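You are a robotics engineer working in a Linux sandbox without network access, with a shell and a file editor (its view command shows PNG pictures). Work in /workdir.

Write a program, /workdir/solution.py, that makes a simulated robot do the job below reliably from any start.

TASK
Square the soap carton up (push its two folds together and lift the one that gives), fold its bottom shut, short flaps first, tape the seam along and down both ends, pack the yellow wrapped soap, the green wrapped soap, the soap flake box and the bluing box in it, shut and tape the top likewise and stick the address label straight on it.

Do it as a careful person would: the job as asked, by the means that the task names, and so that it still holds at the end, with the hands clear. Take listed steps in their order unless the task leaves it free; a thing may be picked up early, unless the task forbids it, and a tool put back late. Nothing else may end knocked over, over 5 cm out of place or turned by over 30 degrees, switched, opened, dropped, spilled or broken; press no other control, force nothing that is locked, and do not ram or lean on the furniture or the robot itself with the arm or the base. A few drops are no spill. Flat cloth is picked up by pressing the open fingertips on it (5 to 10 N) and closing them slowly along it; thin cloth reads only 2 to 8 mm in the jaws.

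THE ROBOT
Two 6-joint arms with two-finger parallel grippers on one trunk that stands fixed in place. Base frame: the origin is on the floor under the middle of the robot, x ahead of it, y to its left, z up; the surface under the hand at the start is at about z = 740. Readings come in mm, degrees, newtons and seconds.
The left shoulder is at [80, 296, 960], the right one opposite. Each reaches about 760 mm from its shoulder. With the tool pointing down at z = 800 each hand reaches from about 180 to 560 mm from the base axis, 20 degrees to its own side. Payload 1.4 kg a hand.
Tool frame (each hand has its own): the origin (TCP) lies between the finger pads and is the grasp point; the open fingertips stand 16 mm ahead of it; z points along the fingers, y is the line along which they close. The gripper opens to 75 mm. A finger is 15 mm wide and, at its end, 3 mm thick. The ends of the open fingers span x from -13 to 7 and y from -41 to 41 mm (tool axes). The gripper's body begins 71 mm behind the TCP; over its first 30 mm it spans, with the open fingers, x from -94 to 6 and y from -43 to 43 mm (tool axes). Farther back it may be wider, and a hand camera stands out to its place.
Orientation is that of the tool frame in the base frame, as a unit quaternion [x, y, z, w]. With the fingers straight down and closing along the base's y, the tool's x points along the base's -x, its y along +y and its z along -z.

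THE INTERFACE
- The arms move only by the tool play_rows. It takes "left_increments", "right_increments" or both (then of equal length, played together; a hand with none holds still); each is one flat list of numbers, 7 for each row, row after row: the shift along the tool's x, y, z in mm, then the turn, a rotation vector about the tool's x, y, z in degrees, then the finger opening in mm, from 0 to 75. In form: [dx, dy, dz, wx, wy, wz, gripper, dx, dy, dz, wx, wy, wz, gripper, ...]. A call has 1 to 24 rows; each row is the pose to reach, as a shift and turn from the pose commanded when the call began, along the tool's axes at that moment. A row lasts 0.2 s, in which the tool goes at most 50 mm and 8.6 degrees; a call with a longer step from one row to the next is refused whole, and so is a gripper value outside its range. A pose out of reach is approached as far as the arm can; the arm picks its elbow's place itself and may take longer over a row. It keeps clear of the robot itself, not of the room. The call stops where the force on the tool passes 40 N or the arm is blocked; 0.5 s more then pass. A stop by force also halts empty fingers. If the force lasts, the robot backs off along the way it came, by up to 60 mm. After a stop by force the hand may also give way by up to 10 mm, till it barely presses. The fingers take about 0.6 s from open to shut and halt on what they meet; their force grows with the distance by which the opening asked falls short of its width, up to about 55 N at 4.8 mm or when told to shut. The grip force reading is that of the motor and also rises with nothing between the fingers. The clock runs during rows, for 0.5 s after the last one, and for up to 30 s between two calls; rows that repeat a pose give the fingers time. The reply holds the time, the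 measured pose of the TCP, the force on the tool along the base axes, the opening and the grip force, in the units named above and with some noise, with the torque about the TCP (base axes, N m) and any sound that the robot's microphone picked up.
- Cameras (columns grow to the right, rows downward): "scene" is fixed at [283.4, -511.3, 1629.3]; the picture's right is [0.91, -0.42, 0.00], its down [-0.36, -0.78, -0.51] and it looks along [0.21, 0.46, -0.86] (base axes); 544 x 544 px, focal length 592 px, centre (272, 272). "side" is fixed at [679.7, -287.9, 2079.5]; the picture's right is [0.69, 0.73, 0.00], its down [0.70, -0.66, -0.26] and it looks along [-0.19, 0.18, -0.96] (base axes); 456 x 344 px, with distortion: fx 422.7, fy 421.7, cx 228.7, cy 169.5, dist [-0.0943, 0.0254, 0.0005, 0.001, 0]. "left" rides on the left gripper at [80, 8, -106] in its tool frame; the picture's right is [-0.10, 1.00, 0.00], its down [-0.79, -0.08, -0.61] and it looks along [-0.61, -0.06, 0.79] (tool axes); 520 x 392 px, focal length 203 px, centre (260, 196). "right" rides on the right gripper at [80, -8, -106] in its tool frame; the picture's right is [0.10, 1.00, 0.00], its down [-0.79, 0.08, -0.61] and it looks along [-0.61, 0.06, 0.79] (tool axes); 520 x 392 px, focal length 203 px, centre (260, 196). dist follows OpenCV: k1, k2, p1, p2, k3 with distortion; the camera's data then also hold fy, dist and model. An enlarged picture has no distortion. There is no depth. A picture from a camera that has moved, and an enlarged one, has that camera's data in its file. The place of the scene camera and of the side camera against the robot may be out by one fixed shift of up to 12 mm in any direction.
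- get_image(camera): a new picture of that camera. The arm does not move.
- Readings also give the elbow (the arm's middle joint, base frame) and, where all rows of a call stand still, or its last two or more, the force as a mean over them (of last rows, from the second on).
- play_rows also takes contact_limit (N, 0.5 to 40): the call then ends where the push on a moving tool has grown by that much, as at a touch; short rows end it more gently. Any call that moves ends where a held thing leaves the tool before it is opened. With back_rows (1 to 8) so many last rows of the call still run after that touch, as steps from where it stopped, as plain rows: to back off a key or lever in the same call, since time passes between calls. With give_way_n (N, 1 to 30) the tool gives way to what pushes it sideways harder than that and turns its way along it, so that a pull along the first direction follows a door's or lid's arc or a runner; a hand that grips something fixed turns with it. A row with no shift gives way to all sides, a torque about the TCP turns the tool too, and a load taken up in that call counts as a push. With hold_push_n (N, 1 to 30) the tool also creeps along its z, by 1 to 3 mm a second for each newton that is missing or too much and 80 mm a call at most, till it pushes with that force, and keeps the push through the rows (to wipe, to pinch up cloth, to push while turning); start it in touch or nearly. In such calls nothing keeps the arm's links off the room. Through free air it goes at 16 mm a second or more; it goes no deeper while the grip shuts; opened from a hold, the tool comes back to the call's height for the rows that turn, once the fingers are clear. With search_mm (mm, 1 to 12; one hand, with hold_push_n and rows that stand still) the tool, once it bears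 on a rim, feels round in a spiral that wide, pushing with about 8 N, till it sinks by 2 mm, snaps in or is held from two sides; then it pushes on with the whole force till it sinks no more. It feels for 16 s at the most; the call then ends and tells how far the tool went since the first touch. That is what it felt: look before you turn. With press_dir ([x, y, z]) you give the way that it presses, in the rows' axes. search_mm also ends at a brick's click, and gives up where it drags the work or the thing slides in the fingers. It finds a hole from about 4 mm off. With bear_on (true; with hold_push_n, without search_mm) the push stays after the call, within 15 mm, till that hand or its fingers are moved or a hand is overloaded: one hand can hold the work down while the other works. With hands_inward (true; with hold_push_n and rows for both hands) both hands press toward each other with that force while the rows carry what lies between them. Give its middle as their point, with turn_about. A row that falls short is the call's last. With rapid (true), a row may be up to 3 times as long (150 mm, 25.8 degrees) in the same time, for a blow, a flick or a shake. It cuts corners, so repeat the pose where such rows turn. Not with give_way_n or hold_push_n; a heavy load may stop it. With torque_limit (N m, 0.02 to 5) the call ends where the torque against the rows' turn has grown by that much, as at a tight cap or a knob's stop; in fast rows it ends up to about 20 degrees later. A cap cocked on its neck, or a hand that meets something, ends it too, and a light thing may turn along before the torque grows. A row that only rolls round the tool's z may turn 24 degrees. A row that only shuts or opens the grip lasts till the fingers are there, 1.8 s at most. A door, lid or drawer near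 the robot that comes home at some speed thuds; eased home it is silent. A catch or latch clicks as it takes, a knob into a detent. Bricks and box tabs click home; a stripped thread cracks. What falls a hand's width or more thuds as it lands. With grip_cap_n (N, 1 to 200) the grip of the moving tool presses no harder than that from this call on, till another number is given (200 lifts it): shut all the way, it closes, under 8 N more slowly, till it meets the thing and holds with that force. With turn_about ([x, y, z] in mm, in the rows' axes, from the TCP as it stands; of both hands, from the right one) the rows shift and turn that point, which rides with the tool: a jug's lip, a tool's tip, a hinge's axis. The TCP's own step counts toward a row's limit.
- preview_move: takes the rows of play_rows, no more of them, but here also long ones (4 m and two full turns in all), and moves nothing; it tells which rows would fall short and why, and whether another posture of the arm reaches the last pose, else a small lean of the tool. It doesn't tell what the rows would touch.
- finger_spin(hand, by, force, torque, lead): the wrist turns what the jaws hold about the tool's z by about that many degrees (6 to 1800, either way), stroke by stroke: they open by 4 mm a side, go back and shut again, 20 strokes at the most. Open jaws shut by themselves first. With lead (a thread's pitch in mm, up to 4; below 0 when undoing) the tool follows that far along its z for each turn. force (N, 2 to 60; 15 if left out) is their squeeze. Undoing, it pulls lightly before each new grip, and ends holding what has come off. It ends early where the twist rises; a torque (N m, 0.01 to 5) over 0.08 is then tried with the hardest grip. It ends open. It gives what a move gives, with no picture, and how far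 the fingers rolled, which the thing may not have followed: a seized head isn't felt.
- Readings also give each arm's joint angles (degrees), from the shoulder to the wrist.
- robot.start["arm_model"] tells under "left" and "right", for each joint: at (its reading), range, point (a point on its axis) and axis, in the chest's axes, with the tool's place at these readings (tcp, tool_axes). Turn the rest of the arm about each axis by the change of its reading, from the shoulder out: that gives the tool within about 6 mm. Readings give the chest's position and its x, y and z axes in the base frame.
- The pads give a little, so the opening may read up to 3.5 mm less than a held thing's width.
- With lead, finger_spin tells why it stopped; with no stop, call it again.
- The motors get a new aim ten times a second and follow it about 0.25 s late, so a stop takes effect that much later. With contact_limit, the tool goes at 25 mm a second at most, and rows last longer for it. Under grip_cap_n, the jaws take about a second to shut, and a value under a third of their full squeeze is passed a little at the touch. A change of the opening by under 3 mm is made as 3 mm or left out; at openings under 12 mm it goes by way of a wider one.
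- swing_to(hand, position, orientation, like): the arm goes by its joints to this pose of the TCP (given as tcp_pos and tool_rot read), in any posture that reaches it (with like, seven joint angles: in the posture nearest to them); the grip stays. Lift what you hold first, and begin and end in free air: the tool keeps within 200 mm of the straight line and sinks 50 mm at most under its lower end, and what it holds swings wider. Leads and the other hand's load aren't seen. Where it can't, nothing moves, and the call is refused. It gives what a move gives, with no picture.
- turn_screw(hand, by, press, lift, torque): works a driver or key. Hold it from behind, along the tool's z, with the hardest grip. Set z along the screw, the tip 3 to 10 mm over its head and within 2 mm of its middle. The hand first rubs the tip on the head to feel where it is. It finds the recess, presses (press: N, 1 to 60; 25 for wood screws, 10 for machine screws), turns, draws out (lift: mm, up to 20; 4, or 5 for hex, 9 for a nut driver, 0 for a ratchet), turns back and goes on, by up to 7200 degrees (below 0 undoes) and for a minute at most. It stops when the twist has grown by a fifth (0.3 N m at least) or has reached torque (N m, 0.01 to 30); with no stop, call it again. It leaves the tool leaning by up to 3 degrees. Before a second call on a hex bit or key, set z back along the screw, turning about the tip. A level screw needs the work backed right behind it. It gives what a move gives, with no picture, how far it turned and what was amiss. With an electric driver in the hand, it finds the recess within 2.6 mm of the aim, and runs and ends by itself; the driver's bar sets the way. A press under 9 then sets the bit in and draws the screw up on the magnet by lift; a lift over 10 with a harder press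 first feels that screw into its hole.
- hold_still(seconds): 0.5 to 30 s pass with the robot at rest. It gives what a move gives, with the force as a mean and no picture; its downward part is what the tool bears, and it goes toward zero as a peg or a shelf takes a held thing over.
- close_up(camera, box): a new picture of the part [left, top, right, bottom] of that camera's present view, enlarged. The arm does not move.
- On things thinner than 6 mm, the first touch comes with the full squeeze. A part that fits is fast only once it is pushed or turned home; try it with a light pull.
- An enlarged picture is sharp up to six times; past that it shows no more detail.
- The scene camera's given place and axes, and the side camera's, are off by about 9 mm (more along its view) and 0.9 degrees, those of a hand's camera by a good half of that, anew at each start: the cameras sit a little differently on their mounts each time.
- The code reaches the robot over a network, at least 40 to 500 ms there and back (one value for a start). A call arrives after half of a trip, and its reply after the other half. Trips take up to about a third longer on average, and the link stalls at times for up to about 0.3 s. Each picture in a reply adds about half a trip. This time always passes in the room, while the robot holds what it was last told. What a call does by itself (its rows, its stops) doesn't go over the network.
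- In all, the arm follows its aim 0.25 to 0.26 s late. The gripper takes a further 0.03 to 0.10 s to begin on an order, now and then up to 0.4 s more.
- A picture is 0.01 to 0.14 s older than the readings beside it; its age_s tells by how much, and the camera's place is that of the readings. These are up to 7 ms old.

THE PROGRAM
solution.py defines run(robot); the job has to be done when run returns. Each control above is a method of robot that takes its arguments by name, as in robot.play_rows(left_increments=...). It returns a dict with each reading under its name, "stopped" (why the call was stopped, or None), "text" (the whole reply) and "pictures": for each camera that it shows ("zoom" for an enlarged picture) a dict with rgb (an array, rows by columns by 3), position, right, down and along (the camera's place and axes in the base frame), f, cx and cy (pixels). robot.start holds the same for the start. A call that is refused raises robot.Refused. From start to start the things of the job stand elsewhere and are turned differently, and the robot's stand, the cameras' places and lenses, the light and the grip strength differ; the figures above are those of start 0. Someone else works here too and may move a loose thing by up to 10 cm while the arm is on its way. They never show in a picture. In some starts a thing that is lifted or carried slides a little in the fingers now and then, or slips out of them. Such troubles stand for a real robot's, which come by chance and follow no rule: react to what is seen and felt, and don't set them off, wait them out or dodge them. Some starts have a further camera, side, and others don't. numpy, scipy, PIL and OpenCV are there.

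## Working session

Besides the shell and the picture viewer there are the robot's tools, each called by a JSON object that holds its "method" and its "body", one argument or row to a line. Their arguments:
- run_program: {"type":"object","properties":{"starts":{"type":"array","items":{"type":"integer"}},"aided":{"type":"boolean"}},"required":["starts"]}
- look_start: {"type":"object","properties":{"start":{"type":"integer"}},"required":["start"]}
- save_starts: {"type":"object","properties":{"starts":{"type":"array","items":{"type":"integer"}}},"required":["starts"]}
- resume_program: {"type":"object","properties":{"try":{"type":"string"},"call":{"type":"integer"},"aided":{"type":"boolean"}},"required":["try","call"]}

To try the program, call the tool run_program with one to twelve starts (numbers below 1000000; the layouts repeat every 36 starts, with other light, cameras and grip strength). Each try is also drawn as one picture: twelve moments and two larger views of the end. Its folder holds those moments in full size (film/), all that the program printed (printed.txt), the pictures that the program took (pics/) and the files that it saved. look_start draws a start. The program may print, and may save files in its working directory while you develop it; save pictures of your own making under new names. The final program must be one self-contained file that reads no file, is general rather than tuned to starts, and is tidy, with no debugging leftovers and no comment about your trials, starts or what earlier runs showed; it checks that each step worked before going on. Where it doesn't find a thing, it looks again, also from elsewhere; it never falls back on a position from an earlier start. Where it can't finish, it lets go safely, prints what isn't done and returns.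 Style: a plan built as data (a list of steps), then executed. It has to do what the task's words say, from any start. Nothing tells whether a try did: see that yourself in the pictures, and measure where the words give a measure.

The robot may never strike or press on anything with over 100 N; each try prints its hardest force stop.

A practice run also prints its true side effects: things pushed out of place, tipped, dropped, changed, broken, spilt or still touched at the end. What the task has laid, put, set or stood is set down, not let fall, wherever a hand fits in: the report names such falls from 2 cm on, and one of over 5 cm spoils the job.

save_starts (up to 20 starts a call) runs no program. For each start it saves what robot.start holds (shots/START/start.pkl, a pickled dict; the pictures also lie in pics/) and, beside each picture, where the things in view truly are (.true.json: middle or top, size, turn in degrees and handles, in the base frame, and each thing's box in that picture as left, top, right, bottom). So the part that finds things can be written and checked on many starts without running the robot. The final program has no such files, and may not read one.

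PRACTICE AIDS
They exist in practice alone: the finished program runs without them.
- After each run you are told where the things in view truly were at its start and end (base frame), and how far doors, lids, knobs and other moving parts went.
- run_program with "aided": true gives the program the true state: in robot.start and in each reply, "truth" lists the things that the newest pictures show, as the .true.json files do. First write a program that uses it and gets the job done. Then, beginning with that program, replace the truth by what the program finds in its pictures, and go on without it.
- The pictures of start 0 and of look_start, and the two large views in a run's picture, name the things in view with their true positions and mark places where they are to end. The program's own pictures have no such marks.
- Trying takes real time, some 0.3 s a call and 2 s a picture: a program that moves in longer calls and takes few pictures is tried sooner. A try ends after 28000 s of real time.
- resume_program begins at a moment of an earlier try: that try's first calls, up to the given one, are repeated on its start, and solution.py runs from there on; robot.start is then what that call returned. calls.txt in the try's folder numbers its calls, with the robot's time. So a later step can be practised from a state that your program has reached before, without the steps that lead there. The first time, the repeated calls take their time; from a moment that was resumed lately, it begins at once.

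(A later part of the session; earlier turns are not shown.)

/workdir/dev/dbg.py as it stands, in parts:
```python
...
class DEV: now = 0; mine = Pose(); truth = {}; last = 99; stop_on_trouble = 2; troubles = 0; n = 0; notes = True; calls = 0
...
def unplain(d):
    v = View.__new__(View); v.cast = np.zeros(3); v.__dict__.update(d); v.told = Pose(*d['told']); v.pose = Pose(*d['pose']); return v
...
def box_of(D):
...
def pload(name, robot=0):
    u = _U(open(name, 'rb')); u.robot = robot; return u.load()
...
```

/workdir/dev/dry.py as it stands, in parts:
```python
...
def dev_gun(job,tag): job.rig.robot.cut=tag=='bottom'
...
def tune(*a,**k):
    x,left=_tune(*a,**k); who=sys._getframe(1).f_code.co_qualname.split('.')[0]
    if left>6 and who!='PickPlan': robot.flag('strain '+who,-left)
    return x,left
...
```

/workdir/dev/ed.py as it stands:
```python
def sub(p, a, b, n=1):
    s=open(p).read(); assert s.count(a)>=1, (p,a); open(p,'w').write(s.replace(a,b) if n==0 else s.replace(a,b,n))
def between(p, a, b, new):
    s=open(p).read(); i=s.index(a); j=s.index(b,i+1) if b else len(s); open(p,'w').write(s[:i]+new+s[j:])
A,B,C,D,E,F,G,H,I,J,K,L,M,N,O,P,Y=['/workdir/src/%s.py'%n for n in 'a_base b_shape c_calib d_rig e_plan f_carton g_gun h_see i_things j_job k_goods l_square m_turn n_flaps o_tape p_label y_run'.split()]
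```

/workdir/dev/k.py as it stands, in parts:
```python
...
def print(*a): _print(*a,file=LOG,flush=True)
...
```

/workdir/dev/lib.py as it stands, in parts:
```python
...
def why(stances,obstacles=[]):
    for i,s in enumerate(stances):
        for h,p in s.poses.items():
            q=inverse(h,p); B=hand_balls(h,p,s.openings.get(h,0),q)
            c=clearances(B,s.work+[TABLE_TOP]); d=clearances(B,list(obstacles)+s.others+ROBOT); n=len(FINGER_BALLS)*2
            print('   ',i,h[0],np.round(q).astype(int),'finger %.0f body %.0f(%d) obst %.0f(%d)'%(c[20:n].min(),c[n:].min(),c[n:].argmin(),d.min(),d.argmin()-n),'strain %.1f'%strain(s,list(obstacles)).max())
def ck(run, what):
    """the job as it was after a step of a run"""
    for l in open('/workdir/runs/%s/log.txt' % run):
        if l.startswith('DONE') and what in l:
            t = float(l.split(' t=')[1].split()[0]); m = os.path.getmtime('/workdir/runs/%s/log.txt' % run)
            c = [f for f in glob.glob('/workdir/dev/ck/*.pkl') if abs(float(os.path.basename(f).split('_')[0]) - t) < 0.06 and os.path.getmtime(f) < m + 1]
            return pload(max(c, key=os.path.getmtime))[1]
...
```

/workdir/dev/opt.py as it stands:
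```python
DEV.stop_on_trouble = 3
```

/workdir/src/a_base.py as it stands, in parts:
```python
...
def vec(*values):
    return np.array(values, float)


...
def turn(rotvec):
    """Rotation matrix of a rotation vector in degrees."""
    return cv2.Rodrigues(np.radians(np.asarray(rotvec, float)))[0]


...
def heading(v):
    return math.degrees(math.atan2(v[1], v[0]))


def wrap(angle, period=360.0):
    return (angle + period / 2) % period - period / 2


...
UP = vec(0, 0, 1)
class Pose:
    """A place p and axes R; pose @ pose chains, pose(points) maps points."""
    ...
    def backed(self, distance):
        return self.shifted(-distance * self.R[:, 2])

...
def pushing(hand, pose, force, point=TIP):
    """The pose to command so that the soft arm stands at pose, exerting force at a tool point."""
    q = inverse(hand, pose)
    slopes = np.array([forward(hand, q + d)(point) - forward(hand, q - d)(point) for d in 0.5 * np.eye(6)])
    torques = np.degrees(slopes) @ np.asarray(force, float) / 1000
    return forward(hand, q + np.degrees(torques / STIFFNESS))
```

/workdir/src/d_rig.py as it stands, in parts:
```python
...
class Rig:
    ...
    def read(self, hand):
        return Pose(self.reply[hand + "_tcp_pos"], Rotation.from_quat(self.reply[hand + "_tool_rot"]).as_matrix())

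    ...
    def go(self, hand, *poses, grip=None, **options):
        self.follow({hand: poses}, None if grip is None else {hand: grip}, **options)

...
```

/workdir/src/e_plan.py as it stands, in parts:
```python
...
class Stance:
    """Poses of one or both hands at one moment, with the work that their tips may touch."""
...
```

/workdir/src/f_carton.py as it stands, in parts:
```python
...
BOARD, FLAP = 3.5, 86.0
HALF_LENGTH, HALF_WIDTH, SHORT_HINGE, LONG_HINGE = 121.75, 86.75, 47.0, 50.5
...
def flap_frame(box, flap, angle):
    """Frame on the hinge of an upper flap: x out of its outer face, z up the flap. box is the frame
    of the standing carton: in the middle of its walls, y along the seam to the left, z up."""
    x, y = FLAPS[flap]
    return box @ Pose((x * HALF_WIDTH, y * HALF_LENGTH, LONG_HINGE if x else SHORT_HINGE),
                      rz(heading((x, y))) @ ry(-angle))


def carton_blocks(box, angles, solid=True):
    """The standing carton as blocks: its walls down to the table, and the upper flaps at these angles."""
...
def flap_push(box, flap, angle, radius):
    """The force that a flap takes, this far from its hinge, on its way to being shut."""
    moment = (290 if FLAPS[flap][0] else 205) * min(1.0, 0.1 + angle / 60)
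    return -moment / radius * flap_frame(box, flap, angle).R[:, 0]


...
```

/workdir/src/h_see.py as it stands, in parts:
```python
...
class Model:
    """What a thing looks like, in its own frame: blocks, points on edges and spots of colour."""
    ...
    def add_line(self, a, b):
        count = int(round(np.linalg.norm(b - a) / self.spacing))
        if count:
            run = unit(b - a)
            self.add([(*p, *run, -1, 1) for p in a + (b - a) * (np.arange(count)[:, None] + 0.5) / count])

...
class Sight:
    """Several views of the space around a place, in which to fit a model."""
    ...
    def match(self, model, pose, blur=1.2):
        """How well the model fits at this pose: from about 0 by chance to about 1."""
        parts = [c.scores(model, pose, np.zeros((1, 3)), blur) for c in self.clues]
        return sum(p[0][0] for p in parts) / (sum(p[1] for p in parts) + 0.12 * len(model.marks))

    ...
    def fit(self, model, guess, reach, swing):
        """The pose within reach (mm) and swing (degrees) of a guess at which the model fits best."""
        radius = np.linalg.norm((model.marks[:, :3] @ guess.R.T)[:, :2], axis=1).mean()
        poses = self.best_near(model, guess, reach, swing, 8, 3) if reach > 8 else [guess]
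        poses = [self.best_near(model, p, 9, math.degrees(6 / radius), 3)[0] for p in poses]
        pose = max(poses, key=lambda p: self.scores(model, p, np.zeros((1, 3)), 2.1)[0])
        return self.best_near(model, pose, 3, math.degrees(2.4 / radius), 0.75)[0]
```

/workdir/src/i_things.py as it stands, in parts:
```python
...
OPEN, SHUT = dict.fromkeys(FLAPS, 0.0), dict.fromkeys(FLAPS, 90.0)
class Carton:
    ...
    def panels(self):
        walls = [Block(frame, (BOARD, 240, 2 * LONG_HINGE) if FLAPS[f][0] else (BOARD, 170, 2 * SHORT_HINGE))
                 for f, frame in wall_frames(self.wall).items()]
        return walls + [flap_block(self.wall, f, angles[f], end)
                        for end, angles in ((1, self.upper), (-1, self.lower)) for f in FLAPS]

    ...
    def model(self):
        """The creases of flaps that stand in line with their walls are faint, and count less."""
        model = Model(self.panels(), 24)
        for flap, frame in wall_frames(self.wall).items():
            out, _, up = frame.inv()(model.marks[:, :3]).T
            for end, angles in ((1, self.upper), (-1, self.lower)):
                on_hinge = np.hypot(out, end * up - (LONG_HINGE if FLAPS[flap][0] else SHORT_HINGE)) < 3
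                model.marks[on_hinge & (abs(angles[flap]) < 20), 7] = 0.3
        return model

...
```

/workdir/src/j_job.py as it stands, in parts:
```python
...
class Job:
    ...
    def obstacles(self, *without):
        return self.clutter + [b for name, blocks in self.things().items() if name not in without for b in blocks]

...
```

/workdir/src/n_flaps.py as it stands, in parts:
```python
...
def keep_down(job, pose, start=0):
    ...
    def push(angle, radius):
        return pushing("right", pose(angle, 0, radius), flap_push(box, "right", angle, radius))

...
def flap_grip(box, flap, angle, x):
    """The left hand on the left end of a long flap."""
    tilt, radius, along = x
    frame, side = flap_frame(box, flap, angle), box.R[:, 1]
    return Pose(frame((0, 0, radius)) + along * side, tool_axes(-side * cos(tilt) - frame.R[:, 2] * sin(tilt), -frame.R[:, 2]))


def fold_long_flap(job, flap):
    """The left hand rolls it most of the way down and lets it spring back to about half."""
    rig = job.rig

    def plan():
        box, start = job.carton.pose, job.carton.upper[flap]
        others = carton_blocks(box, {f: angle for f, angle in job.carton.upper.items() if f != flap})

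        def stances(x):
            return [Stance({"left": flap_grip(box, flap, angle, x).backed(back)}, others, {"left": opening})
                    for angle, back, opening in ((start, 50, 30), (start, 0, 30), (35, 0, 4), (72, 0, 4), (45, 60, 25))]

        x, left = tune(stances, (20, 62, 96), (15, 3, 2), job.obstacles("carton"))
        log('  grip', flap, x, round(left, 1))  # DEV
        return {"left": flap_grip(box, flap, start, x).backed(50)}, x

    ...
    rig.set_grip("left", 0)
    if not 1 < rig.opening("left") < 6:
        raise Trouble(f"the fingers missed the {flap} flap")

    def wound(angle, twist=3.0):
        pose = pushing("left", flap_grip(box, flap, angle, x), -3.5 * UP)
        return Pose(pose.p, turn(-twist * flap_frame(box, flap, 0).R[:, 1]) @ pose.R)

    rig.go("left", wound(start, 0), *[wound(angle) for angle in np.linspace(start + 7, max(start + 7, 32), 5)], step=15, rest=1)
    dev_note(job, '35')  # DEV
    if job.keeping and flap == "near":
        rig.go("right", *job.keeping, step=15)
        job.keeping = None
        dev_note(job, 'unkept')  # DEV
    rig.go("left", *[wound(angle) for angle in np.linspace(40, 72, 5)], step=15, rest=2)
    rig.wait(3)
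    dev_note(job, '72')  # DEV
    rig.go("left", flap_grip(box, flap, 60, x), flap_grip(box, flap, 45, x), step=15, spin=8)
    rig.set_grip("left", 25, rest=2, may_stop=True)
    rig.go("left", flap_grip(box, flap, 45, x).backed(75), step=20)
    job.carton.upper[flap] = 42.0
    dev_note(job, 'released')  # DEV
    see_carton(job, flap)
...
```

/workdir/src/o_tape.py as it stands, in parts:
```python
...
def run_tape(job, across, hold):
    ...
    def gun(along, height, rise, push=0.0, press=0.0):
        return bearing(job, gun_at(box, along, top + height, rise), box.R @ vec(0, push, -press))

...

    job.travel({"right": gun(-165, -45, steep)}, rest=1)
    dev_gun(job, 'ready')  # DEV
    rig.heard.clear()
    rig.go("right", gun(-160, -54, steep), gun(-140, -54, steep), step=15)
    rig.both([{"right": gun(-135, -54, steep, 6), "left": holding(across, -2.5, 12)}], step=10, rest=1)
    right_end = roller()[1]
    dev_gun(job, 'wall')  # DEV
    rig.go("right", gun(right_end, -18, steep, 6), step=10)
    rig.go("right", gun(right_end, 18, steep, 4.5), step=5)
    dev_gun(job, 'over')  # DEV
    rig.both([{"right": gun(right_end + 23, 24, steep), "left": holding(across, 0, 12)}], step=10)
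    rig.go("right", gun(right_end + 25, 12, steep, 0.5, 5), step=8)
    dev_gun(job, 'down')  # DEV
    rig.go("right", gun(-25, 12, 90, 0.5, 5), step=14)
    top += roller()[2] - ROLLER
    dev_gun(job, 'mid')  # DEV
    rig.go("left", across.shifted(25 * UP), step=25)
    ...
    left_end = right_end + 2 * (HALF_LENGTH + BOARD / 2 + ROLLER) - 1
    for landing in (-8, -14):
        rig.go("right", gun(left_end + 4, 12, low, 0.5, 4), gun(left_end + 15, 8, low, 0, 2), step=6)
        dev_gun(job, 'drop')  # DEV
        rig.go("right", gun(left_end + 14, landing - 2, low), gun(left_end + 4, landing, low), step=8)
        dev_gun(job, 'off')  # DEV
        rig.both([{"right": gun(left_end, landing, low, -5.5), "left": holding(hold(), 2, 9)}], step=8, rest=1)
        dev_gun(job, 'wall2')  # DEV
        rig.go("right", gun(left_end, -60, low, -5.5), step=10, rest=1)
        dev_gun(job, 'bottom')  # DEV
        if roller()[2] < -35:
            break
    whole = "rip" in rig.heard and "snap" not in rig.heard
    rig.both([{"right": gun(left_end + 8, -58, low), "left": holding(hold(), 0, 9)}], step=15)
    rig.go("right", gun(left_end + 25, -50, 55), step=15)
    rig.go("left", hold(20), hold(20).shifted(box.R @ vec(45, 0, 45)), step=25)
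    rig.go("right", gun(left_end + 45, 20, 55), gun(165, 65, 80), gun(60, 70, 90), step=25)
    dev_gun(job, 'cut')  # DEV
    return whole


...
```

View /workdir/dev/t.png

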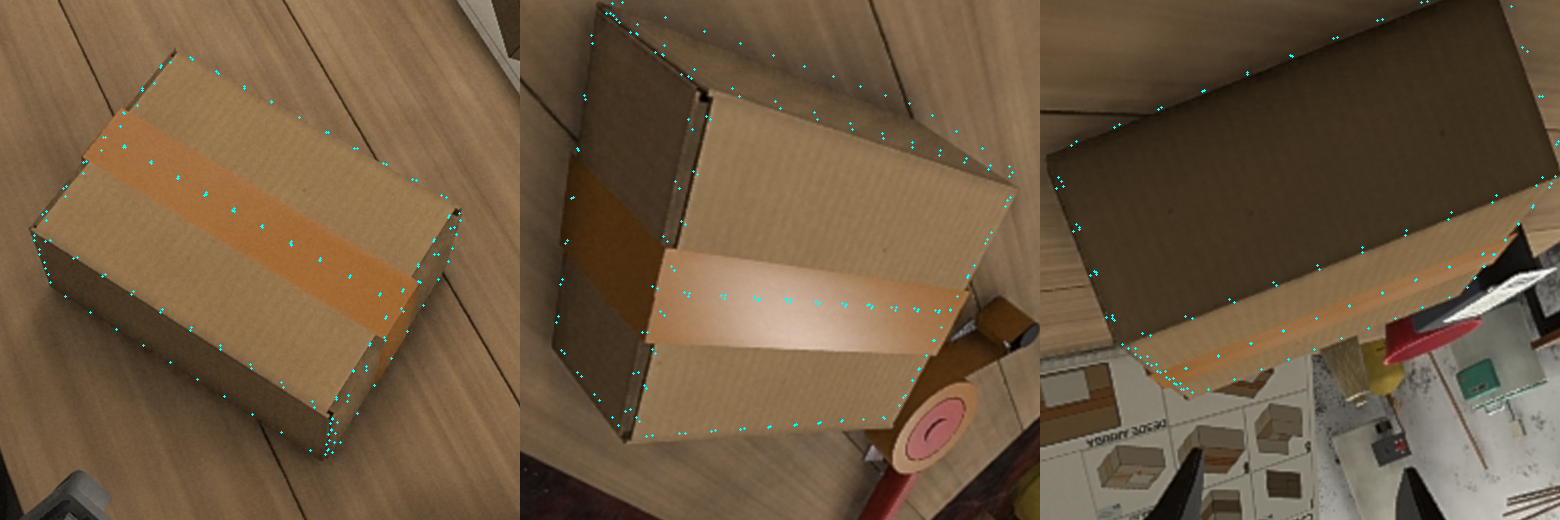

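```bash
cd /workdir; export OMP_NUM_THREADS=1 OPENBLAS_NUM_THREADS=1; cat > dev/t2.py <<'EOF'
exec(open('dev/ed.py').read())
sub(N, '''def fold_long_flap(job, flap):''', '''def winding(box, flap, angle, x, twist=3.0):
    """The pose to command so that the gripped flap comes to this angle."""
    pose = pushing("left", flap_grip(box, flap, angle, x), -3.5 * UP)
    return Pose(pose.p, turn(-twist * flap_frame(box, flap, 0).R[:, 1]) @ pose.R)


def fold_long_flap(job, flap):''')
between(N, '''    def wound(angle, twist=3.0):''', '''    rig.go("left", wound(start, 0)''', '''    wound = functools.partial(winding, box, flap, x=x)
''')
sub(N, 'wound(start, 0)', 'wound(start, twist=0)')
sub(N, '''            return [Stance({"left": flap_grip(box, flap, angle, x).backed(back)}, others, {"left": opening})
                    for angle, back, opening in ((start, 50, 30), (start, 0, 30), (35, 0, 4), (72, 0, 4), (45, 60, 25))]
''', '''            for angle, back, opening in ((start, 50, 30), (start, 0, 30), (35, 0, 4), (72, 0, 4), (45, 60, 25)):
                yield Stance({"left": flap_grip(box, flap, angle, x).backed(back)}, others, {"left": opening})
            yield Stance({"left": winding(box, flap, 72, x)})
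''')
sub(N, "np.linspace(40, 72, 5)], step=15, rest=2)", "np.linspace(40, 72, 5)], step=15, rest=2, may_stop=True)")
sub(N, '''        return pushing("right", pose(angle, 0, radius), flap_push(box, "right", angle, radius))''', '''        firmly = np.interp(angle, (50, 95), (2, 1))
        return pushing("right", pose(angle, 0, radius), firmly * flap_push(box, "right", angle, radius))''')
sub(I, '''        """The creases of flaps that stand in line with their walls are faint, and count less."""
        model = Model(self.panels(), 24)
''', '''        """The creases of flaps that stand in line with their walls are faint, and count less; a shut seam may be taped."""
        model = Model(self.panels(), 24)
        if self.upper == SHUT:
            model.marks[(np.abs(model.marks[:, 0]) < 3) & (model.marks[:, 2] > SHORT_HINGE), 7] = 0.15
            for x in (-24, 24):
                model.add_line(vec(x, -120, LONG_HINGE + BOARD / 2), vec(x, 120, LONG_HINGE + BOARD / 2))
''')
sub(O, '''    rig.go("right", gun(right_end, -18, steep, 6), step=10)
''', '''    for hh in (-50, -46, -42, -38, -34, -30): rig.go("right", gun(right_end, hh, steep, 6), rest=1); dev_gun(job, 'up%d' % hh)  # DEV
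    rig.go("right", gun(right_end, -18, steep, 6), step=10)
    dev_gun(job, 'up18')  # DEV
''')
sub(O, '''        rig.go("right", gun(left_end, -60, low, -5.5), step=10, rest=1)
''', '''        for hh in (-25, -32, -38, -42, -46, -50, -54): rig.go("right", gun(left_end, hh, low, -5.5), rest=1); dev_gun(job, 'dn%d' % hh)  # DEV
        rig.go("right", gun(left_end, -60, low, -5.5), step=10, rest=1)
''')
sub(O, '''    whole = "rip" in rig.heard and "snap" not in rig.heard''', '''    whole = "rip" in rig.heard''')
EOF
python3 dev/t2.py; cat > dev/t1.py <<'EOF'
exec(open('/workdir/dev/lib.py').read())
for f in sorted(glob.glob('runs/06[34]_start*/v*_carton.pkl')):
    d=pload(f); c=d['seen']
    if c.upper!=SHUT: continue
    V=[unplain(v) for v in d['views']]
    s=Sight(V,c.pose.p,266,d['obstacles']); m=c.model(); P=s.fit(m,c.pose,16,5); K=box_of(d['truth'])
    print(f[5:-11], '%.2f'%s.match(m,P), (P.p-K.p if K else ''), '%.1f'%wrap(heading(P.R[:,1])-heading(K.R[:,1]),180) if K else '', c.pose.p-K.p if K else '')
EOF
python3 dev/t1.py; ./mk dev/opt.py; V=1 python3 dev/dry.py 0 2>&1 | grep -E "grip (far|near)|^   [a-z].*: \{" | cut -c1-180
```

```text
063_start0/v0384 0.24 [-0.5  0.6  0.5] -0.2 [-0.5  0.6  0.5]
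063_start0/v0490 0.26 [-0.8 -3.6  0.5] -0.6 [-0.8 -3.6  0.5]
063_start0/v0506 0.22 [-0.  -4.3  0.5] -0.6 [-0.  -4.3  0.5]
063_start1/v0400 0.29 [-0.7  1.9  0.5] -0.2 [-0.7  1.9  0.5]
063_start1/v0520 0.34 [-1.1  0.2  0.5] -0.6 [-1.1  0.2  0.5]
063_start1/v0538 0.21 [-1.1 -0.6  0.5] -0.6 [-1.1 -0.6  0.5]
063_start2/v0358 0.28 [-0.1 -0.6  0.5] -0.0 [-0.1 -0.6  0.5]
063_start2/v0460 0.34 [ 0.  -1.4  0.5] -0.2 [0.  0.1 0.5]
063_start2/v0476 0.24 [-1.5  1.   0.5] 0.4 [-1.5  1.   0.5]
063_start3/v0528 0.29 [0.7 1.  0.5] -0.3 [0.7 1.  0.5]
063_start3/v0648 0.28 [-0.9  0.8  0.5] -0.6 [-0.9  0.   0.5]
063_start3/v0666 0.19 [0.7 0.6 0.5] -0.5 [0.7 0.6 0.5]
064_start0/v1127 0.20 [ 1.8 -1.7  0.2] 0.0 [ 1.8 -2.5  0.2]
064_start0/v1235 0.23 [ 0.6 -2.   0.2] 0.5 [ 1.4 -2.   0.2]
064_start0/v1246 0.26 [ 1.4 -2.   0.2] 0.8 [ 1.4 -2.   0.2]
064_start0/v1253 0.27 [ 0.8 -2.   0.2] 0.5 [ 1.6 -2.   0.2]
064_start0/v1262 0.26 [ 2.3 -3.1  0.2] -0.1 [ 2.3 -1.6  0.2]
064_start0/v1368 0.22 [ 1.1 -2.   0.2] 0.0 [ 1.1 -2.   0.2]
21:15:56
  grip far [14.  61.4 96.1] 0.2
  grip near [ 5.9 61.7 96.3] 0.3
  grip far [23.8 53.7 97.1] 13.0
  grip near [ 20.8  65.9 109.5] 8.6
   make room: {'l~feeder': 1}
   turn it bottom up: {'l~robot': -18, 'limit r J4': 0}
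   fold the bottom's short flaps: {'limit r J4': 0}
   tape the bottom: {'limit l J3': 0, 'limit l J4': 0}
   turn it upright: {'l~robot': -7}
   fold the top's far long flap: {'strain fold_long_flap': -13, 'l~robot': -1}
   fold the top's near long flap: {'strain fold_long_flap': -9, 'l~robot': 3}
   tape the top: {'limit l J3': 0}
   stick the label on: {'arms': -6}
```

```bash
cd /workdir; export OMP_NUM_THREADS=1 OPENBLAS_NUM_THREADS=1; cat > dev/t2.py <<'EOF'
exec(open('dev/ed.py').read())
sub(N, "    tilt, radius, along = x\n", "    tilt, radius, along = x[:3]\n")
sub(N, "(35, 0, 4), (72, 0, 4), (45, 60, 25)):", "(35, 0, 4), (x[3], 0, 4), (45, 60, 25)):")
sub(N, "winding(box, flap, 72, x)})", "winding(box, flap, x[3], x)})")
sub(N, "tune(stances, (20, 62, 96), (15, 3, 2),", "tune(stances, (20, 62, 96, 74), (15, 3, 2, 2),")
sub(N, "np.linspace(40, 72, 5)]", "np.linspace(40, x[3], 5)]")
EOF
python3 dev/t2.py; ./mk dev/opt.py; cat > dev/t1.py <<'EOF'
exec(open('/workdir/dev/lib.py').read())
job=ck('064_start0',"top's short"); box=job.carton.pose
for flap in ('far','near'):
    start=0
    others = carton_blocks(box, {f: angle for f, angle in job.carton.upper.items() if f != flap})
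    def stances(x):
        for angle, back, opening in ((start, 50, 30), (start, 0, 30), (35, 0, 4), (x[3], 0, 4), (45, 60, 25)):
            yield Stance({"left": flap_grip(box, flap, angle, x).backed(back)}, others, {"left": opening})
        yield Stance({"left": winding(box, flap, x[3], x)})
    x,left=tune(stances, (20, 62, 96, 74), (15, 3, 2, 2), job.obstacles("carton")); print(x,left); why(list(stances(x)),job.obstacles('carton'))
    job.carton.upper['far']=42
EOF
python3 dev/t1.py
```

```text
21:17:22
[20.3 58.8 96.1 68.2] 1.471636992228909
    0 l [ 35  14 132 -35  70  -8] finger 90 body 119(16) obst 148(16) strain 0.0
    1 l [ 38  25 123 -36  72  -7] finger 61 body 87(9) obst 150(16) strain 0.0
    2 l [ 51  27 130 -50  96 -35] finger 45 body 52(0) obst 115(24) strain 0.0
    3 l [ 60  44 130 -76 112 -66] finger 11 body 11(0) obst 25(24) strain 1.2
    4 l [ 57  20 145 -60 104 -43] finger 56 body 70(0) obst 91(27) strain 0.0
    5 l [ 60  47 131 -74 113 -69] finger 82 body 69(9) obst 13(24) strain 1.5
[ 19.2  66.  108.   71.2] 8.530547165231459
    0 l [ 66   7 141 -38  99   3] finger 102 body 124(16) obst 9(16) strain 5.0
    1 l [ 65  19 131 -40  97   3] finger 69 body 95(11) obst 22(16) strain 0.0
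    2 l [ 49  25 133 -51  72  31] finger 39 body 43(5) obst 32(16) strain 0.0
    3 l [ 40  46 129 -78  55  68] finger 3 body 23(2) obst 39(16) strain 8.5
    4 l [ 41  19 145 -59  62  39] finger 52 body 92(5) obst 18(16) strain 0.0
    5 l [ 39  49 130 -76  54  70] finger 83 body 70(11) obst 33(16) strain 0.0
```

{"method": "resume_program", "body": {
  "try": "063_start0",
  "call": 438,
  "aided": true
}}

```text
start 0: the program ran to its end; ended at 1369 s after 213 calls; force stops 0; side effects: none; picture: runs/065_start0/film.png
truly, at the start (base frame, mm): soap carton middle [400.0, -65.0, 742.0], turned -90.0 degrees; wrapped soap middle [345.0, 318.0, 759.0], turned -5.0 degrees; soap carton inside top [355.0, -65.0, 828.0], turned -90.0 degrees; wrapped soap middle [252.0, 228.0, 759.0], turned -19.0 degrees; soap flake box middle [425.0, 140.0, 759.0], turned 0.0 degrees; bluing box middle [449.0, 272.0, 756.0], turned -96.0 degrees; address label middle [545.0, 195.0, 815.0], turned -90.0 degrees; soap carton left bottom flap middle [310.0, -30.0, 749.0], turned to 0.0 degrees (shut 90.0, open 0.0); soap carton front bottom flap middle [306.0, -65.0, 742.0], turned to 0.0 degrees (shut 90.0, open 0.0); soap carton left wall middle [400.0, -30.0, 749.0], turned to 2.0 degrees (shut 90.0, open 0.0); soap carton left top flap middle [490.0, -30.0, 749.0], turned to 0.0 degrees (shut 90.0, open 0.0); soap carton back bottom flap middle [306.0, -235.0, 752.0], turned to 0.0 degrees (shut 90.0, open 0.0); soap carton front top flap middle [494.0, -65.0, 742.0], turned to 0.0 degrees (shut 90.0, open 0.0); soap carton back wall middle [400.0, -235.0, 752.0], turned to 178.0 degrees (shut 90.0, open 0.0); soap carton right bottom flap middle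 [310.0, -270.0, 745.0], turned to -0.0 degrees (shut 90.0, open 0.0); label feeder middle [571.0, 195.0, 777.0], turned -90.0 degrees
truly, at the end (base frame, mm): soap carton middle [466.0, -147.0, 792.0], turned -49.0 degrees; wrapped soap middle [443.0, -196.0, 765.0], turned 130.0 degrees; wrapped soap middle [384.0, -242.0, 765.0], turned 132.0 degrees; soap flake box middle [439.0, -192.0, 803.0], turned 130.0 degrees; address label middle [368.0, -232.0, 845.0], turned -139.0 degrees; soap carton back top flap middle [371.0, -237.0, 843.0], turned to 90.2 degrees (shut 90.0, open 0.0); soap carton back wall middle [338.0, -265.0, 792.0], turned to 91.8 degrees (shut 90.0, open 0.0); soap carton right top flap middle [453.0, -267.0, 839.0], turned to 89.9 degrees (shut 90.0, open 0.0); soap carton left top flap middle [350.0, -145.0, 828.0], turned to 105.2 degrees (shut 90.0, open 0.0); soap carton back bottom flap middle [371.0, -237.0, 742.0], turned to 90.0 degrees (shut 90.0, open 0.0); soap carton front top flap middle [433.0, -176.0, 843.0], turned to 90.2 degrees (shut 90.0, open 0.0); red tape gun middle [409.0, -486.0, 769.0], turned 10.0 degrees; soap carton right wall middle [482.0, -298.0, 792.0], turned to 88.2 degrees (shut 90.0, open 0.0); soap carton left wall middle [322.0, -114.0, 792.0], turned to 88.2 degrees (shut 90.0, open 0.0); soap carton right bottom flap middle [453.0, -267.0, 745.0], turned to 89.7 degrees (shut 90.0, open 0.0); soap carton left bottom flap middle [351.0, -146.0, 752.0], turned to 98.3 degrees (shut 90.0, open 0.0)
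truly, parts that move: soap carton left bottom flap turns from 90 (shut) to 0 (open) degrees: 0 at the start, 0 to 98.5 on the way, 98.3 at the end; soap carton front bottom flap turns from 90 (shut) to 0 (open) degrees: 0 at the start, 0 to 90.2 on the way, 90 at the end; soap carton left wall turns from 90 (shut) to 0 (open) degrees: 2 at the start, 2 to 88.2 on the way, 88.2 at the end; soap carton left top flap turns from 90 (shut) to 0 (open) degrees: 0 at the start, 0 to 172 on the way, 105.2 at the end; soap carton back bottom flap turns from 90 (shut) to 0 (open) degrees: 0 at the start, 0 to 90.2 on the way, 90 at the end; soap carton front top flap turns from 90 (shut) to 0 (open) degrees: 0 at the start, 0 to 90.3 on the way, 90.2 at the end; soap carton back wall turns from 90 (shut) to 0 (open) degrees: 178 at the start, 91.8 to 178 on the way, 91.8 at the end; soap carton right bottom flap turns from 90 (shut) to 0 (open) degrees: -0 at the start, -0 to 90 on the way, 89.7 at the end
tape the top: the long flaps do not go down
The carton is packed, taped and labelled.
```

```bash
cd /workdir; dev/lg 065 0 | cut -c1-230 | grep -v "^ *\(pinched\|131\|released\) [lr] "
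```

```text
RESTORED pack the bluing box /workdir/dev/ck/960.50_323_396.pkl
--- 14 fold the top's short flaps
 crease left [0 25 0 0 15 0 5.4 -0.8 0.2 -37.3] 0.4
 keep [-10 -12 -90 -6.7 -27 -75.7 -10.2] 1.2
 v0965_carton m=0.25 slr [415.8 -175.5 792.2] 34.1 moved 2 0.9 err [-0.4 -1.9 0.2] 0.8 TRUE [416.1 -173.6 792 ] yaw 33.3 top [0 0 100] walls 88.2 {'bt': 1, 'lb': 98, 'rb': 90}
 131 TRUE [418.4 -177.3 792 ] yaw 33.3 top [0 0 100] walls 88.2 {'bb': 90, 'bt': 1, 'fb': 90, 'lb': 98, 'lt': 140, 'rt': 3}
 keep48 l t=978 p [320 -102.1 817 ] err [-1.6 -0.1 -2 ] [0.1 0.2 -0.1] F [-3.4 3.7 -0.1] op 8.1 room 18
 keep48 r t=978 p [459.8 -262.6 888.2] err [18.2 -16.3 3.8] [-2.8 -5.2 -1.3] F [6.6 -4.1 4.6] op 0.0 room 8
 keep48 TRUE [417.7 -177.8 792.2] yaw 32.5 top [0 0 100] walls 88.2 {'bb': 90, 'bt': 1, 'lb': 98, 'lt': 172, 'rt': 50}
 keep98 l t=982 p [320.1 -102.1 817 ] err [-1.5 -0.1 -2 ] [-0 0.2 0 ] F [-2.5 4.3 -0.2] op 8.1 room 18
 keep98 r t=982 p [453.4 -249.5 851.3] err [9.4 -7 14.3] [-0.2 -2.8 -0.9] F [-3 -1.7 5.7] op 0.0 room 15
 keep98 TRUE [417.7 -177.8 792.2] yaw 32.5 top [0 0 100] walls 88.2 {'bt': 1, 'lb': 98, 'lt': 172, 'rb': 90, 'rt': 99}
 kept at 4.2 -5.1
 kept at 3.8 -5.1
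 kept l t=987 p [322.3 -105.3 817.2] err [0.7 -3.3 -1.8] [-0.7 -0.3 -0.1] F [-2.6 3.1 0.6] op 7.8 room 18
 kept r t=987 p [459.1 -258.9 850.1] err [-7.9 20.4 22.9] [4.3 2 -0.7] F [-5.2 6.2 5.3] op 0.0 room 10
 kept TRUE [419.9 -181.8 792.8] yaw 32.5 top [0 0 100] walls 88.2 {'bt': 1, 'lb': 98, 'lt': 172, 'rb': 90, 'rt': 100}
 pinched TRUE [419.9 -181.8 792.8] yaw 32.5 top [0 0 100] walls 88.2 {'bt': 1, 'lb': 98, 'lt': 172, 'rb': 90, 'rt': 100}
 v0999_carton m=0.23 slr [420 -184 792.2] 31.9 moved 10 2.1 {'left': 120, 'right': 98} err [-0 -1.6 0.2] -0.6 TRUE [420 -182.4 792 ] yaw 32.5 top [0 0 100] walls 88.2 {'bb': 90, 'bt': 1, 'fb': 90, 'lt': 105, 'r
DONE 14 fold the top's short flaps call 462 t=1004.1 real 64 cpu 6
--- 15 fold the top's far long flap
 grip far [20.2 58.5 96 68.7] 1.3
 v1007_carton m=0.28 slr [422.2 -184 792.2] 31.9 moved 2 0.0 {'far': 2} err [2.2 -1.6 0.2] -0.6 TRUE [420 -182.4 792 ] yaw 32.5 top [0 0 100] walls 88.2 {'bb': 90, 'fb': 90, 'lt': 105, 'rb': 90, 'rt': 100}
 35 l t=1019 p [416.6 -73.8 887.1] err [9.4 -13.1 29.2] [-5.5 -4.1 0.3] F [3.8 -2.8 5.5] op 2.6 room 39
 35 r t=1019 p [459.1 -259.7 850 ] err [-7.9 19.5 22.8] [4.6 2.2 -0.8] F [-3.1 4.6 5.4] op 0.0 room 10
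 35 TRUE [420.5 -182.3 792 ] yaw 32.0 top [0 0 100] walls 88.1 {'bb': 90, 'ft': 34, 'lt': 105, 'rb': 90, 'rt': 100}
 72 l t=1026 p [398.5 -85.4 861.9] err [5.9 -8.7 29.5] [-7.3 -2.2 0.5] F [2 1 7.4] op 3.0 room 14
 72 r t=1026 p [459 -260 849.8] err [-8 19.3 22.6] [4.6 2.2 -0.8] F [-3.5 5 4.8] op 0.0 room 10
 72 TRUE [420 -182.3 792 ] yaw 32.0 top [0 0 100] walls 88.1 {'ft': 68, 'lb': 98, 'lt': 105, 'rb': 90, 'rt': 100}
 released TRUE [420 -182.6 792 ] yaw 32.5 top [0 0 100] walls 88.1 {'bb': 90, 'ft': 38, 'lt': 105, 'rb': 90, 'rt': 100}
 v1032_carton m=0.27 slr [422.2 -183.2 792.2] 33.5 moved 1 1.6 {'far': 39} err [2.3 -0.7 0.2] 1.0 TRUE [420 -182.6 792 ] yaw 32.5 top [0 0 100] walls 88.1 {'bb': 90, 'ft': 38, 'lb': 98, 'lt': 105, 'rb': 90, 'rt
DONE 15 fold the top's far long flap call 482 t=1037.2 real 122 cpu 10
--- 16 fold the top's near long flap
 grip near [18.3 67 106.2 70.9] 7.2
 v1040_carton m=0.27 slr [423 -183.2 792.2] 33.2 moved 1 0.3 {'near': -1} err [3.3 -0.5 0.2] 0.7 TRUE [419.7 -182.7 792 ] yaw 32.5 top [0 0 100] walls 88.1 {'bb': 90, 'fb': 90, 'ft': 38, 'lt': 105, 'rb': 90, 'r
 35 l t=1051 p [320 -123.5 897.7] err [6.6 -13.7 30 ] [-4.6 -5.9 -1.6] F [1.7 -4 6.4] op 3.0 room 35
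 35 r t=1051 p [457.4 -261 850.1] err [-9.6 18.3 22.9] [4.8 2.5 -0.6] F [-1.4 3.7 4.5] op 0.0 room 10
 35 TRUE [419.2 -183.1 792 ] yaw 31.7 top [0 0 100] walls 88.1 {'bb': 90, 'bt': 31, 'ft': 38, 'lt': 105, 'rb': 90, 'rt': 100}
 unkept l t=1054 p [320.1 -122.5 897.3] err [6.6 -12.7 29.6] [-4.8 -5.3 -1.4] F [1.5 -3.3 5.7] op 2.6 room 35
 unkept r t=1054 p [493.5 -313.2 908 ] err [-0.6 0.6 -4.2] [0.2 0.6 0.2] F [-6.4 1 -2.6] op 0.0 room 5
 unkept TRUE [418 -183.3 792 ] yaw 31.2 top [0 0 100] walls 88.1 {'bt': 32, 'ft': 38, 'lb': 98, 'lt': 105, 'rb': 90, 'rt': 88}
 72 l t=1062 p [343.1 -108.1 860.9] err [3.7 -7.1 22.4] [-4 -4.1 -0.2] F [-1.9 -0.9 5 ] op 2.6 room 13
 72 r t=1062 p [493.9 -314.2 909.1] err [-0.2 -0.4 -3.1] [0.1 0.4 -0 ] F [1 1 -0.1] op 0.0 room 5
 72 TRUE [418.9 -181.1 792 ] yaw 32.5 top [0 0 100] walls 88.2 {'bb': 90, 'bt': 73, 'ft': 38, 'lb': 98, 'lt': 105, 'rt': 89}
 released TRUE [419.2 -180.3 792 ] yaw 32.5 top [0 0 100] walls 88.2 {'bt': 41, 'ft': 38, 'lb': 98, 'lt': 105, 'rb': 90, 'rt': 88}
 weak 0.18
 v1068_carton m=0.18 slr [421 -179.8 792.2] 33.2 moved 4 0.0 {'near': 39} err [1.8 0.6 0.2] 0.7 TRUE [419.2 -180.3 792 ] yaw 32.5 top [0 0 100] walls 88.2 {'bb': 90, 'bt': 41, 'ft': 38, 'lb': 98, 'lt': 105, 'rb
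DONE 16 fold the top's near long flap call 504 t=1077.7 real 189 cpu 18
--- 17 tape the top
 weak 0.15
 v1081_carton m=0.15 slr [422.5 -185 792.2] 32.2 moved 5 0.9 err [3.3 -4.7 0.2] -0.3 TRUE [419.2 -180.3 792 ] yaw 32.5 top [0 0 100] walls 88.2 {'bt': 41, 'ft': 38, 'lb': 98, 'lt': 105, 'rb': 90, 'rt': 88}
 weak 0.21
 v1092_carton m=0.21 slr [419.5 -181.8 792.2] 32.8 moved 2 0.3 err [0.1 -1.4 0.2] 0.4 TRUE [419.4 -180.4 792 ] yaw 32.5 top [0 0 100] walls 88.2 {'bb': 90, 'bt': 41, 'ft': 38, 'lt': 105, 'rb': 90, 'rt': 88}
 pressed l t=1107 p [373 -93.1 866.3] err [39 -35.9 71.4] [-9.3 -11.7 0.7] F [-4.1 6 22.4] op 55.1 room 58
 pressed r t=1107 p [255.9 -357 949.7] err [0.9 -2 -2.3] [-0.7 -0.3 -0.3] F [1.8 -1.2 -0.2] op 0.0 room 13
TROUBLE tape the top the long flaps do not go down [('tape', 2361), ('press_flaps_shut', 2140)]
 l t=1107 p [373 -93.1 866.3] err [39 -35.9 71.4] [-9.3 -11.7 0.7] F [-4.1 6 22.4] op 55.1 room 58
 r t=1107 p [255.9 -357 949.7] err [0.9 -2 -2.3] [-0.7 -0.3 -0.3] F [1.8 -1.2 -0.2] op 0.0 room 13
 v1115_carton m=0.22 slr [416 -206.5 792.2] 42.4 moved 25 9.6 err [1.1 -2.1 0.2] 1.4 TRUE [414.9 -204.4 792 ] yaw 41.1 top [0 0 100] walls 88.2 {'bb': 90, 'bt': 41, 'ft': 38, 'lt': 105, 'rb': 90, 'rt': 88}
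 v1122_carton m=0.25 slr [418.2 -208 792.2] 41.2 moved 3 1.3 err [3.5 -3.6 0.2] 0.1 TRUE [414.8 -204.4 792 ] yaw 41.1 top [0 0 100] walls 88.2 {'bb': 90, 'bt': 41, 'fb': 90, 'ft': 38, 'lb': 98, 'lt': 105, 'rb':
 pressed l t=1131 p [354.7 -140.2 859.6] err [30.9 -50.2 68 ] [-13.2 -8.4 -0.5] F [-0.5 0.5 17.9] op 54.4 room 54
 pressed r t=1131 p [254.5 -354.3 953.2] err [-0.5 0.7 1.2] [-0.1 0 -0.1] F [-0.7 0.4 -0.5] op 0.0 room 13
 weak 0.21
 v1131_carton m=0.21 slr [417.5 -208.8 792.2] 41.5 moved 1 0.3 err [3.4 -3.7 0.2] 0.4 TRUE [414.1 -205 792 ] yaw 41.1 top [0 0 100] walls 88.2 {'bb': 90, 'bt': 90, 'fb': 90, 'ft': 90, 'lb': 98, 'lt': 105, 'rb':
 far hold [60 40 40 -60] 15.5
 v1144_thing m=0.91 sr [454.5 -468.9 769 ] moved 4 0.7 red tape gun err [0.3 0.7 0 ] -0.5 tilt 0
 gun ready t=1167 [1.9 -168.2 -48.7] op 21.8 rrrrrrrrrs gun err [1.4 -5.3 0.6] TRUE [414.7 -204.9 792 ] yaw 41.1
 gun wall t=1171 [1.1 -131.6 -56.6] op 21.8 r 
 gun up-50 t=1172 [2 -131.7 -52.3] op 21.8 rsr 
 gun up-46 t=1174 [2.2 -131.6 -46.4] op 21.8 rsr 
 gun up-42 t=1175 [2.9 -131.6 -42.1] op 21.8 rsr 
 gun up-38 t=1176 [3 -131.4 -38.7] op 21.8 rsrr 
 gun up-34 t=1178 [3 -131.5 -34.2] op 21.8 rsrr 
 gun up-30 t=1179 [3.4 -131.5 -31 ] op 21.8 rsrr 
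 gun up18 t=1180 [3 -131.2 -18.8] op 21.8 rsrrr 
 gun over t=1183 [-4.1 -82.3 10.9] op 21.8 rsrrrr 
 gun down t=1187 [-2.3 -97.2 10.4] op 21.8 rsrrrrr 
 gun mid t=1189 [0.7 -20.8 10 ] op 21.8 rsrrrrrr gun err [3 -2.8 -1.4] TRUE [414.5 -205 792 ] yaw 41.1
 gun end t=1202 [1.1 109.6 11.8] op 21.8 rsrrrrrrrrr 
 gun drop t=1205 [-2.8 155.5 -5 ] op 21.8 rsrrrrrrrrr 
 gun off t=1207 [2.7 145.3 -11.1] op 21.8 rsrrrrrrrrr 
 gun wall2 t=1209 [-1.9 132.5 -6 ] op 21.8 rsrrrrrrrrrr 
 gun dn-25 t=1210 [-0.9 132.7 -22.3] op 21.8 rsrrrrrrrrrrr 
 gun dn-32 t=1211 [0.1 132.9 -29.5] op 21.8 rsrrrrrrrrrrr 
 gun dn-38 t=1213 [0.3 132.5 -34.9] op 21.8 rsrrrrrrrrrrr 
 gun dn-42 t=1214 [1.1 132.5 -38.8] op 21.8 rsrrrrrrrrrrrr 
 gun dn-46 t=1215 [2 132.8 -42.3] op 21.8 rsrrrrrrrrrrrr 
 gun dn-50 t=1217 [2.1 132.6 -46.4] op 21.8 rsrrrrrrrrrrrr 
 gun dn-54 t=1218 [1.8 132.8 -50.2] op 21.8 rsrrrrrrrrrrrrsr 
 gun bottom t=1219 [1.8 132.9 -56.5] op 21.8 rsrrrrrrrrrrrrsr gun err [3.5 -8.2 2.5] TRUE [414.5 -205 792 ] yaw 41.1
 gun cut t=1229 [-2 61.5 63.4] op 21.8 rsrrrrrrrrrrrrsrs gun err [1.2 -4.7 -1.7] TRUE [414.5 -205.4 792 ] yaw 41.1
 weak 0.20
 v1252_carton m=0.20 slr [415.2 -207.2 792.2] 42.8 moved 3 1.3 err [0.6 -2.1 0.2] 1.7 TRUE [414.7 -205.1 792 ] yaw 41.1 top [0 0 100] walls 88.2 {'bb': 90, 'bt': 90, 'ft': 90, 'lb': 98, 'lt': 105, 'rb': 90, 'rt
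 tape s [42 41 37 38 37 35 34 39 43 40 -99 -99] l [21 14 22 35 41 35 21 15 -99 -99 70 68] r [37 31 21 16 23 18 17 17 -99 -99 -99 -99]
DONE 17 tape the top call 593 t=1261.6 real 468 cpu 47
--- 18 put the tape gun back
 v1261_thing m=0.81 sr [459.5 -470.4 769 ] moved 5 1.2 red tape gun err [-1.2 0.7 0 ] -0.8 tilt 0
 gun from home 8 21
 shift gun [232 10 0 0 0 0 0] 0.0 [46.1 21.1]
 v1267_thing m=0.73 sr [460.2 -471.1 769 ] moved 1 0.5 red tape gun err [-0.3 -0.2 0 ] -0.3 tilt 0
 v1286_thing m=0.80 sr [458.2 -472 769 ] moved 0 0.7 red tape gun err [0.7 -1 0 ] -0.2 tilt 0
 gun from home 0 1
DONE 18 put the tape gun back call 611 t=1290.3 real 509 cpu 52
--- 19 stick the label on
 v1294_thing m=0.67 sl [554.2 197.5 815 ] moved 0 0.5 address label err [0.5 0.1 0 ] -0.5 tilt 0
 label grip l t=1307 p [501.2 197.7 828.6] err [-1.1 0.3 -3.2] [0.4 0.2 0 ] F [-1.2 -0.7 -0.6] op 0.4 room 30
 label grip r t=1307 p [325.7 -523.4 840.9] err [-0.5 -0.6 1.9] [-0.3 0.1 -0.1] F [0.3 0.6 -0.7] op 51.8 room 41
 label off l t=1311 p [445.5 199.2 892.9] err [-3.3 1.7 -8.9] [-0.1 1.3 -0.2] F [1.5 1.3 0.5] op 0.4 room 19
 label off r t=1311 p [326 -523.6 841.2] err [-0.2 -0.9 2.2] [-0.3 0.1 -0.1] F [-0.1 -0.3 -1.2] op 51.8 room 41
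 weak 0.19
 v1316_carton m=0.19 slr [413.8 -208 792.2] 41.8 moved 2 1.0 err [-0.9 -2.9 0.2] 0.7 TRUE [414.7 -205.1 792 ] yaw 41.1 top [0 0 100] walls 88.2 {'bb': 90, 'bt': 90, 'fb': 90, 'ft': 90, 'lb': 98, 'lt': 105, 'rb'
DONE 19 stick the label on call 643 t=1355.7 real 616 cpu 59
--- 20 check the label
 weak 0.20
 v1359_carton m=0.20 slr [415.2 -209.5 792.2] 42.1 moved 2 0.3 err [0.8 -4.6 0.2] 0.6 TRUE [414.4 -204.9 792 ] yaw 41.5 top [0 0 100] walls 88.2 {'bb': 90, 'bt': 90, 'ft': 90, 'lb': 98, 'lt': 105, 'rb': 90, 'rt
label on carton [-0.4 -1.6 0 ] (np.float64(1.6770509831248424), np.float64(0.6526151793013022)) 0.662447679766211
DONE 20 check the label call 651 t=1369.2 real 638 cpu 65
```

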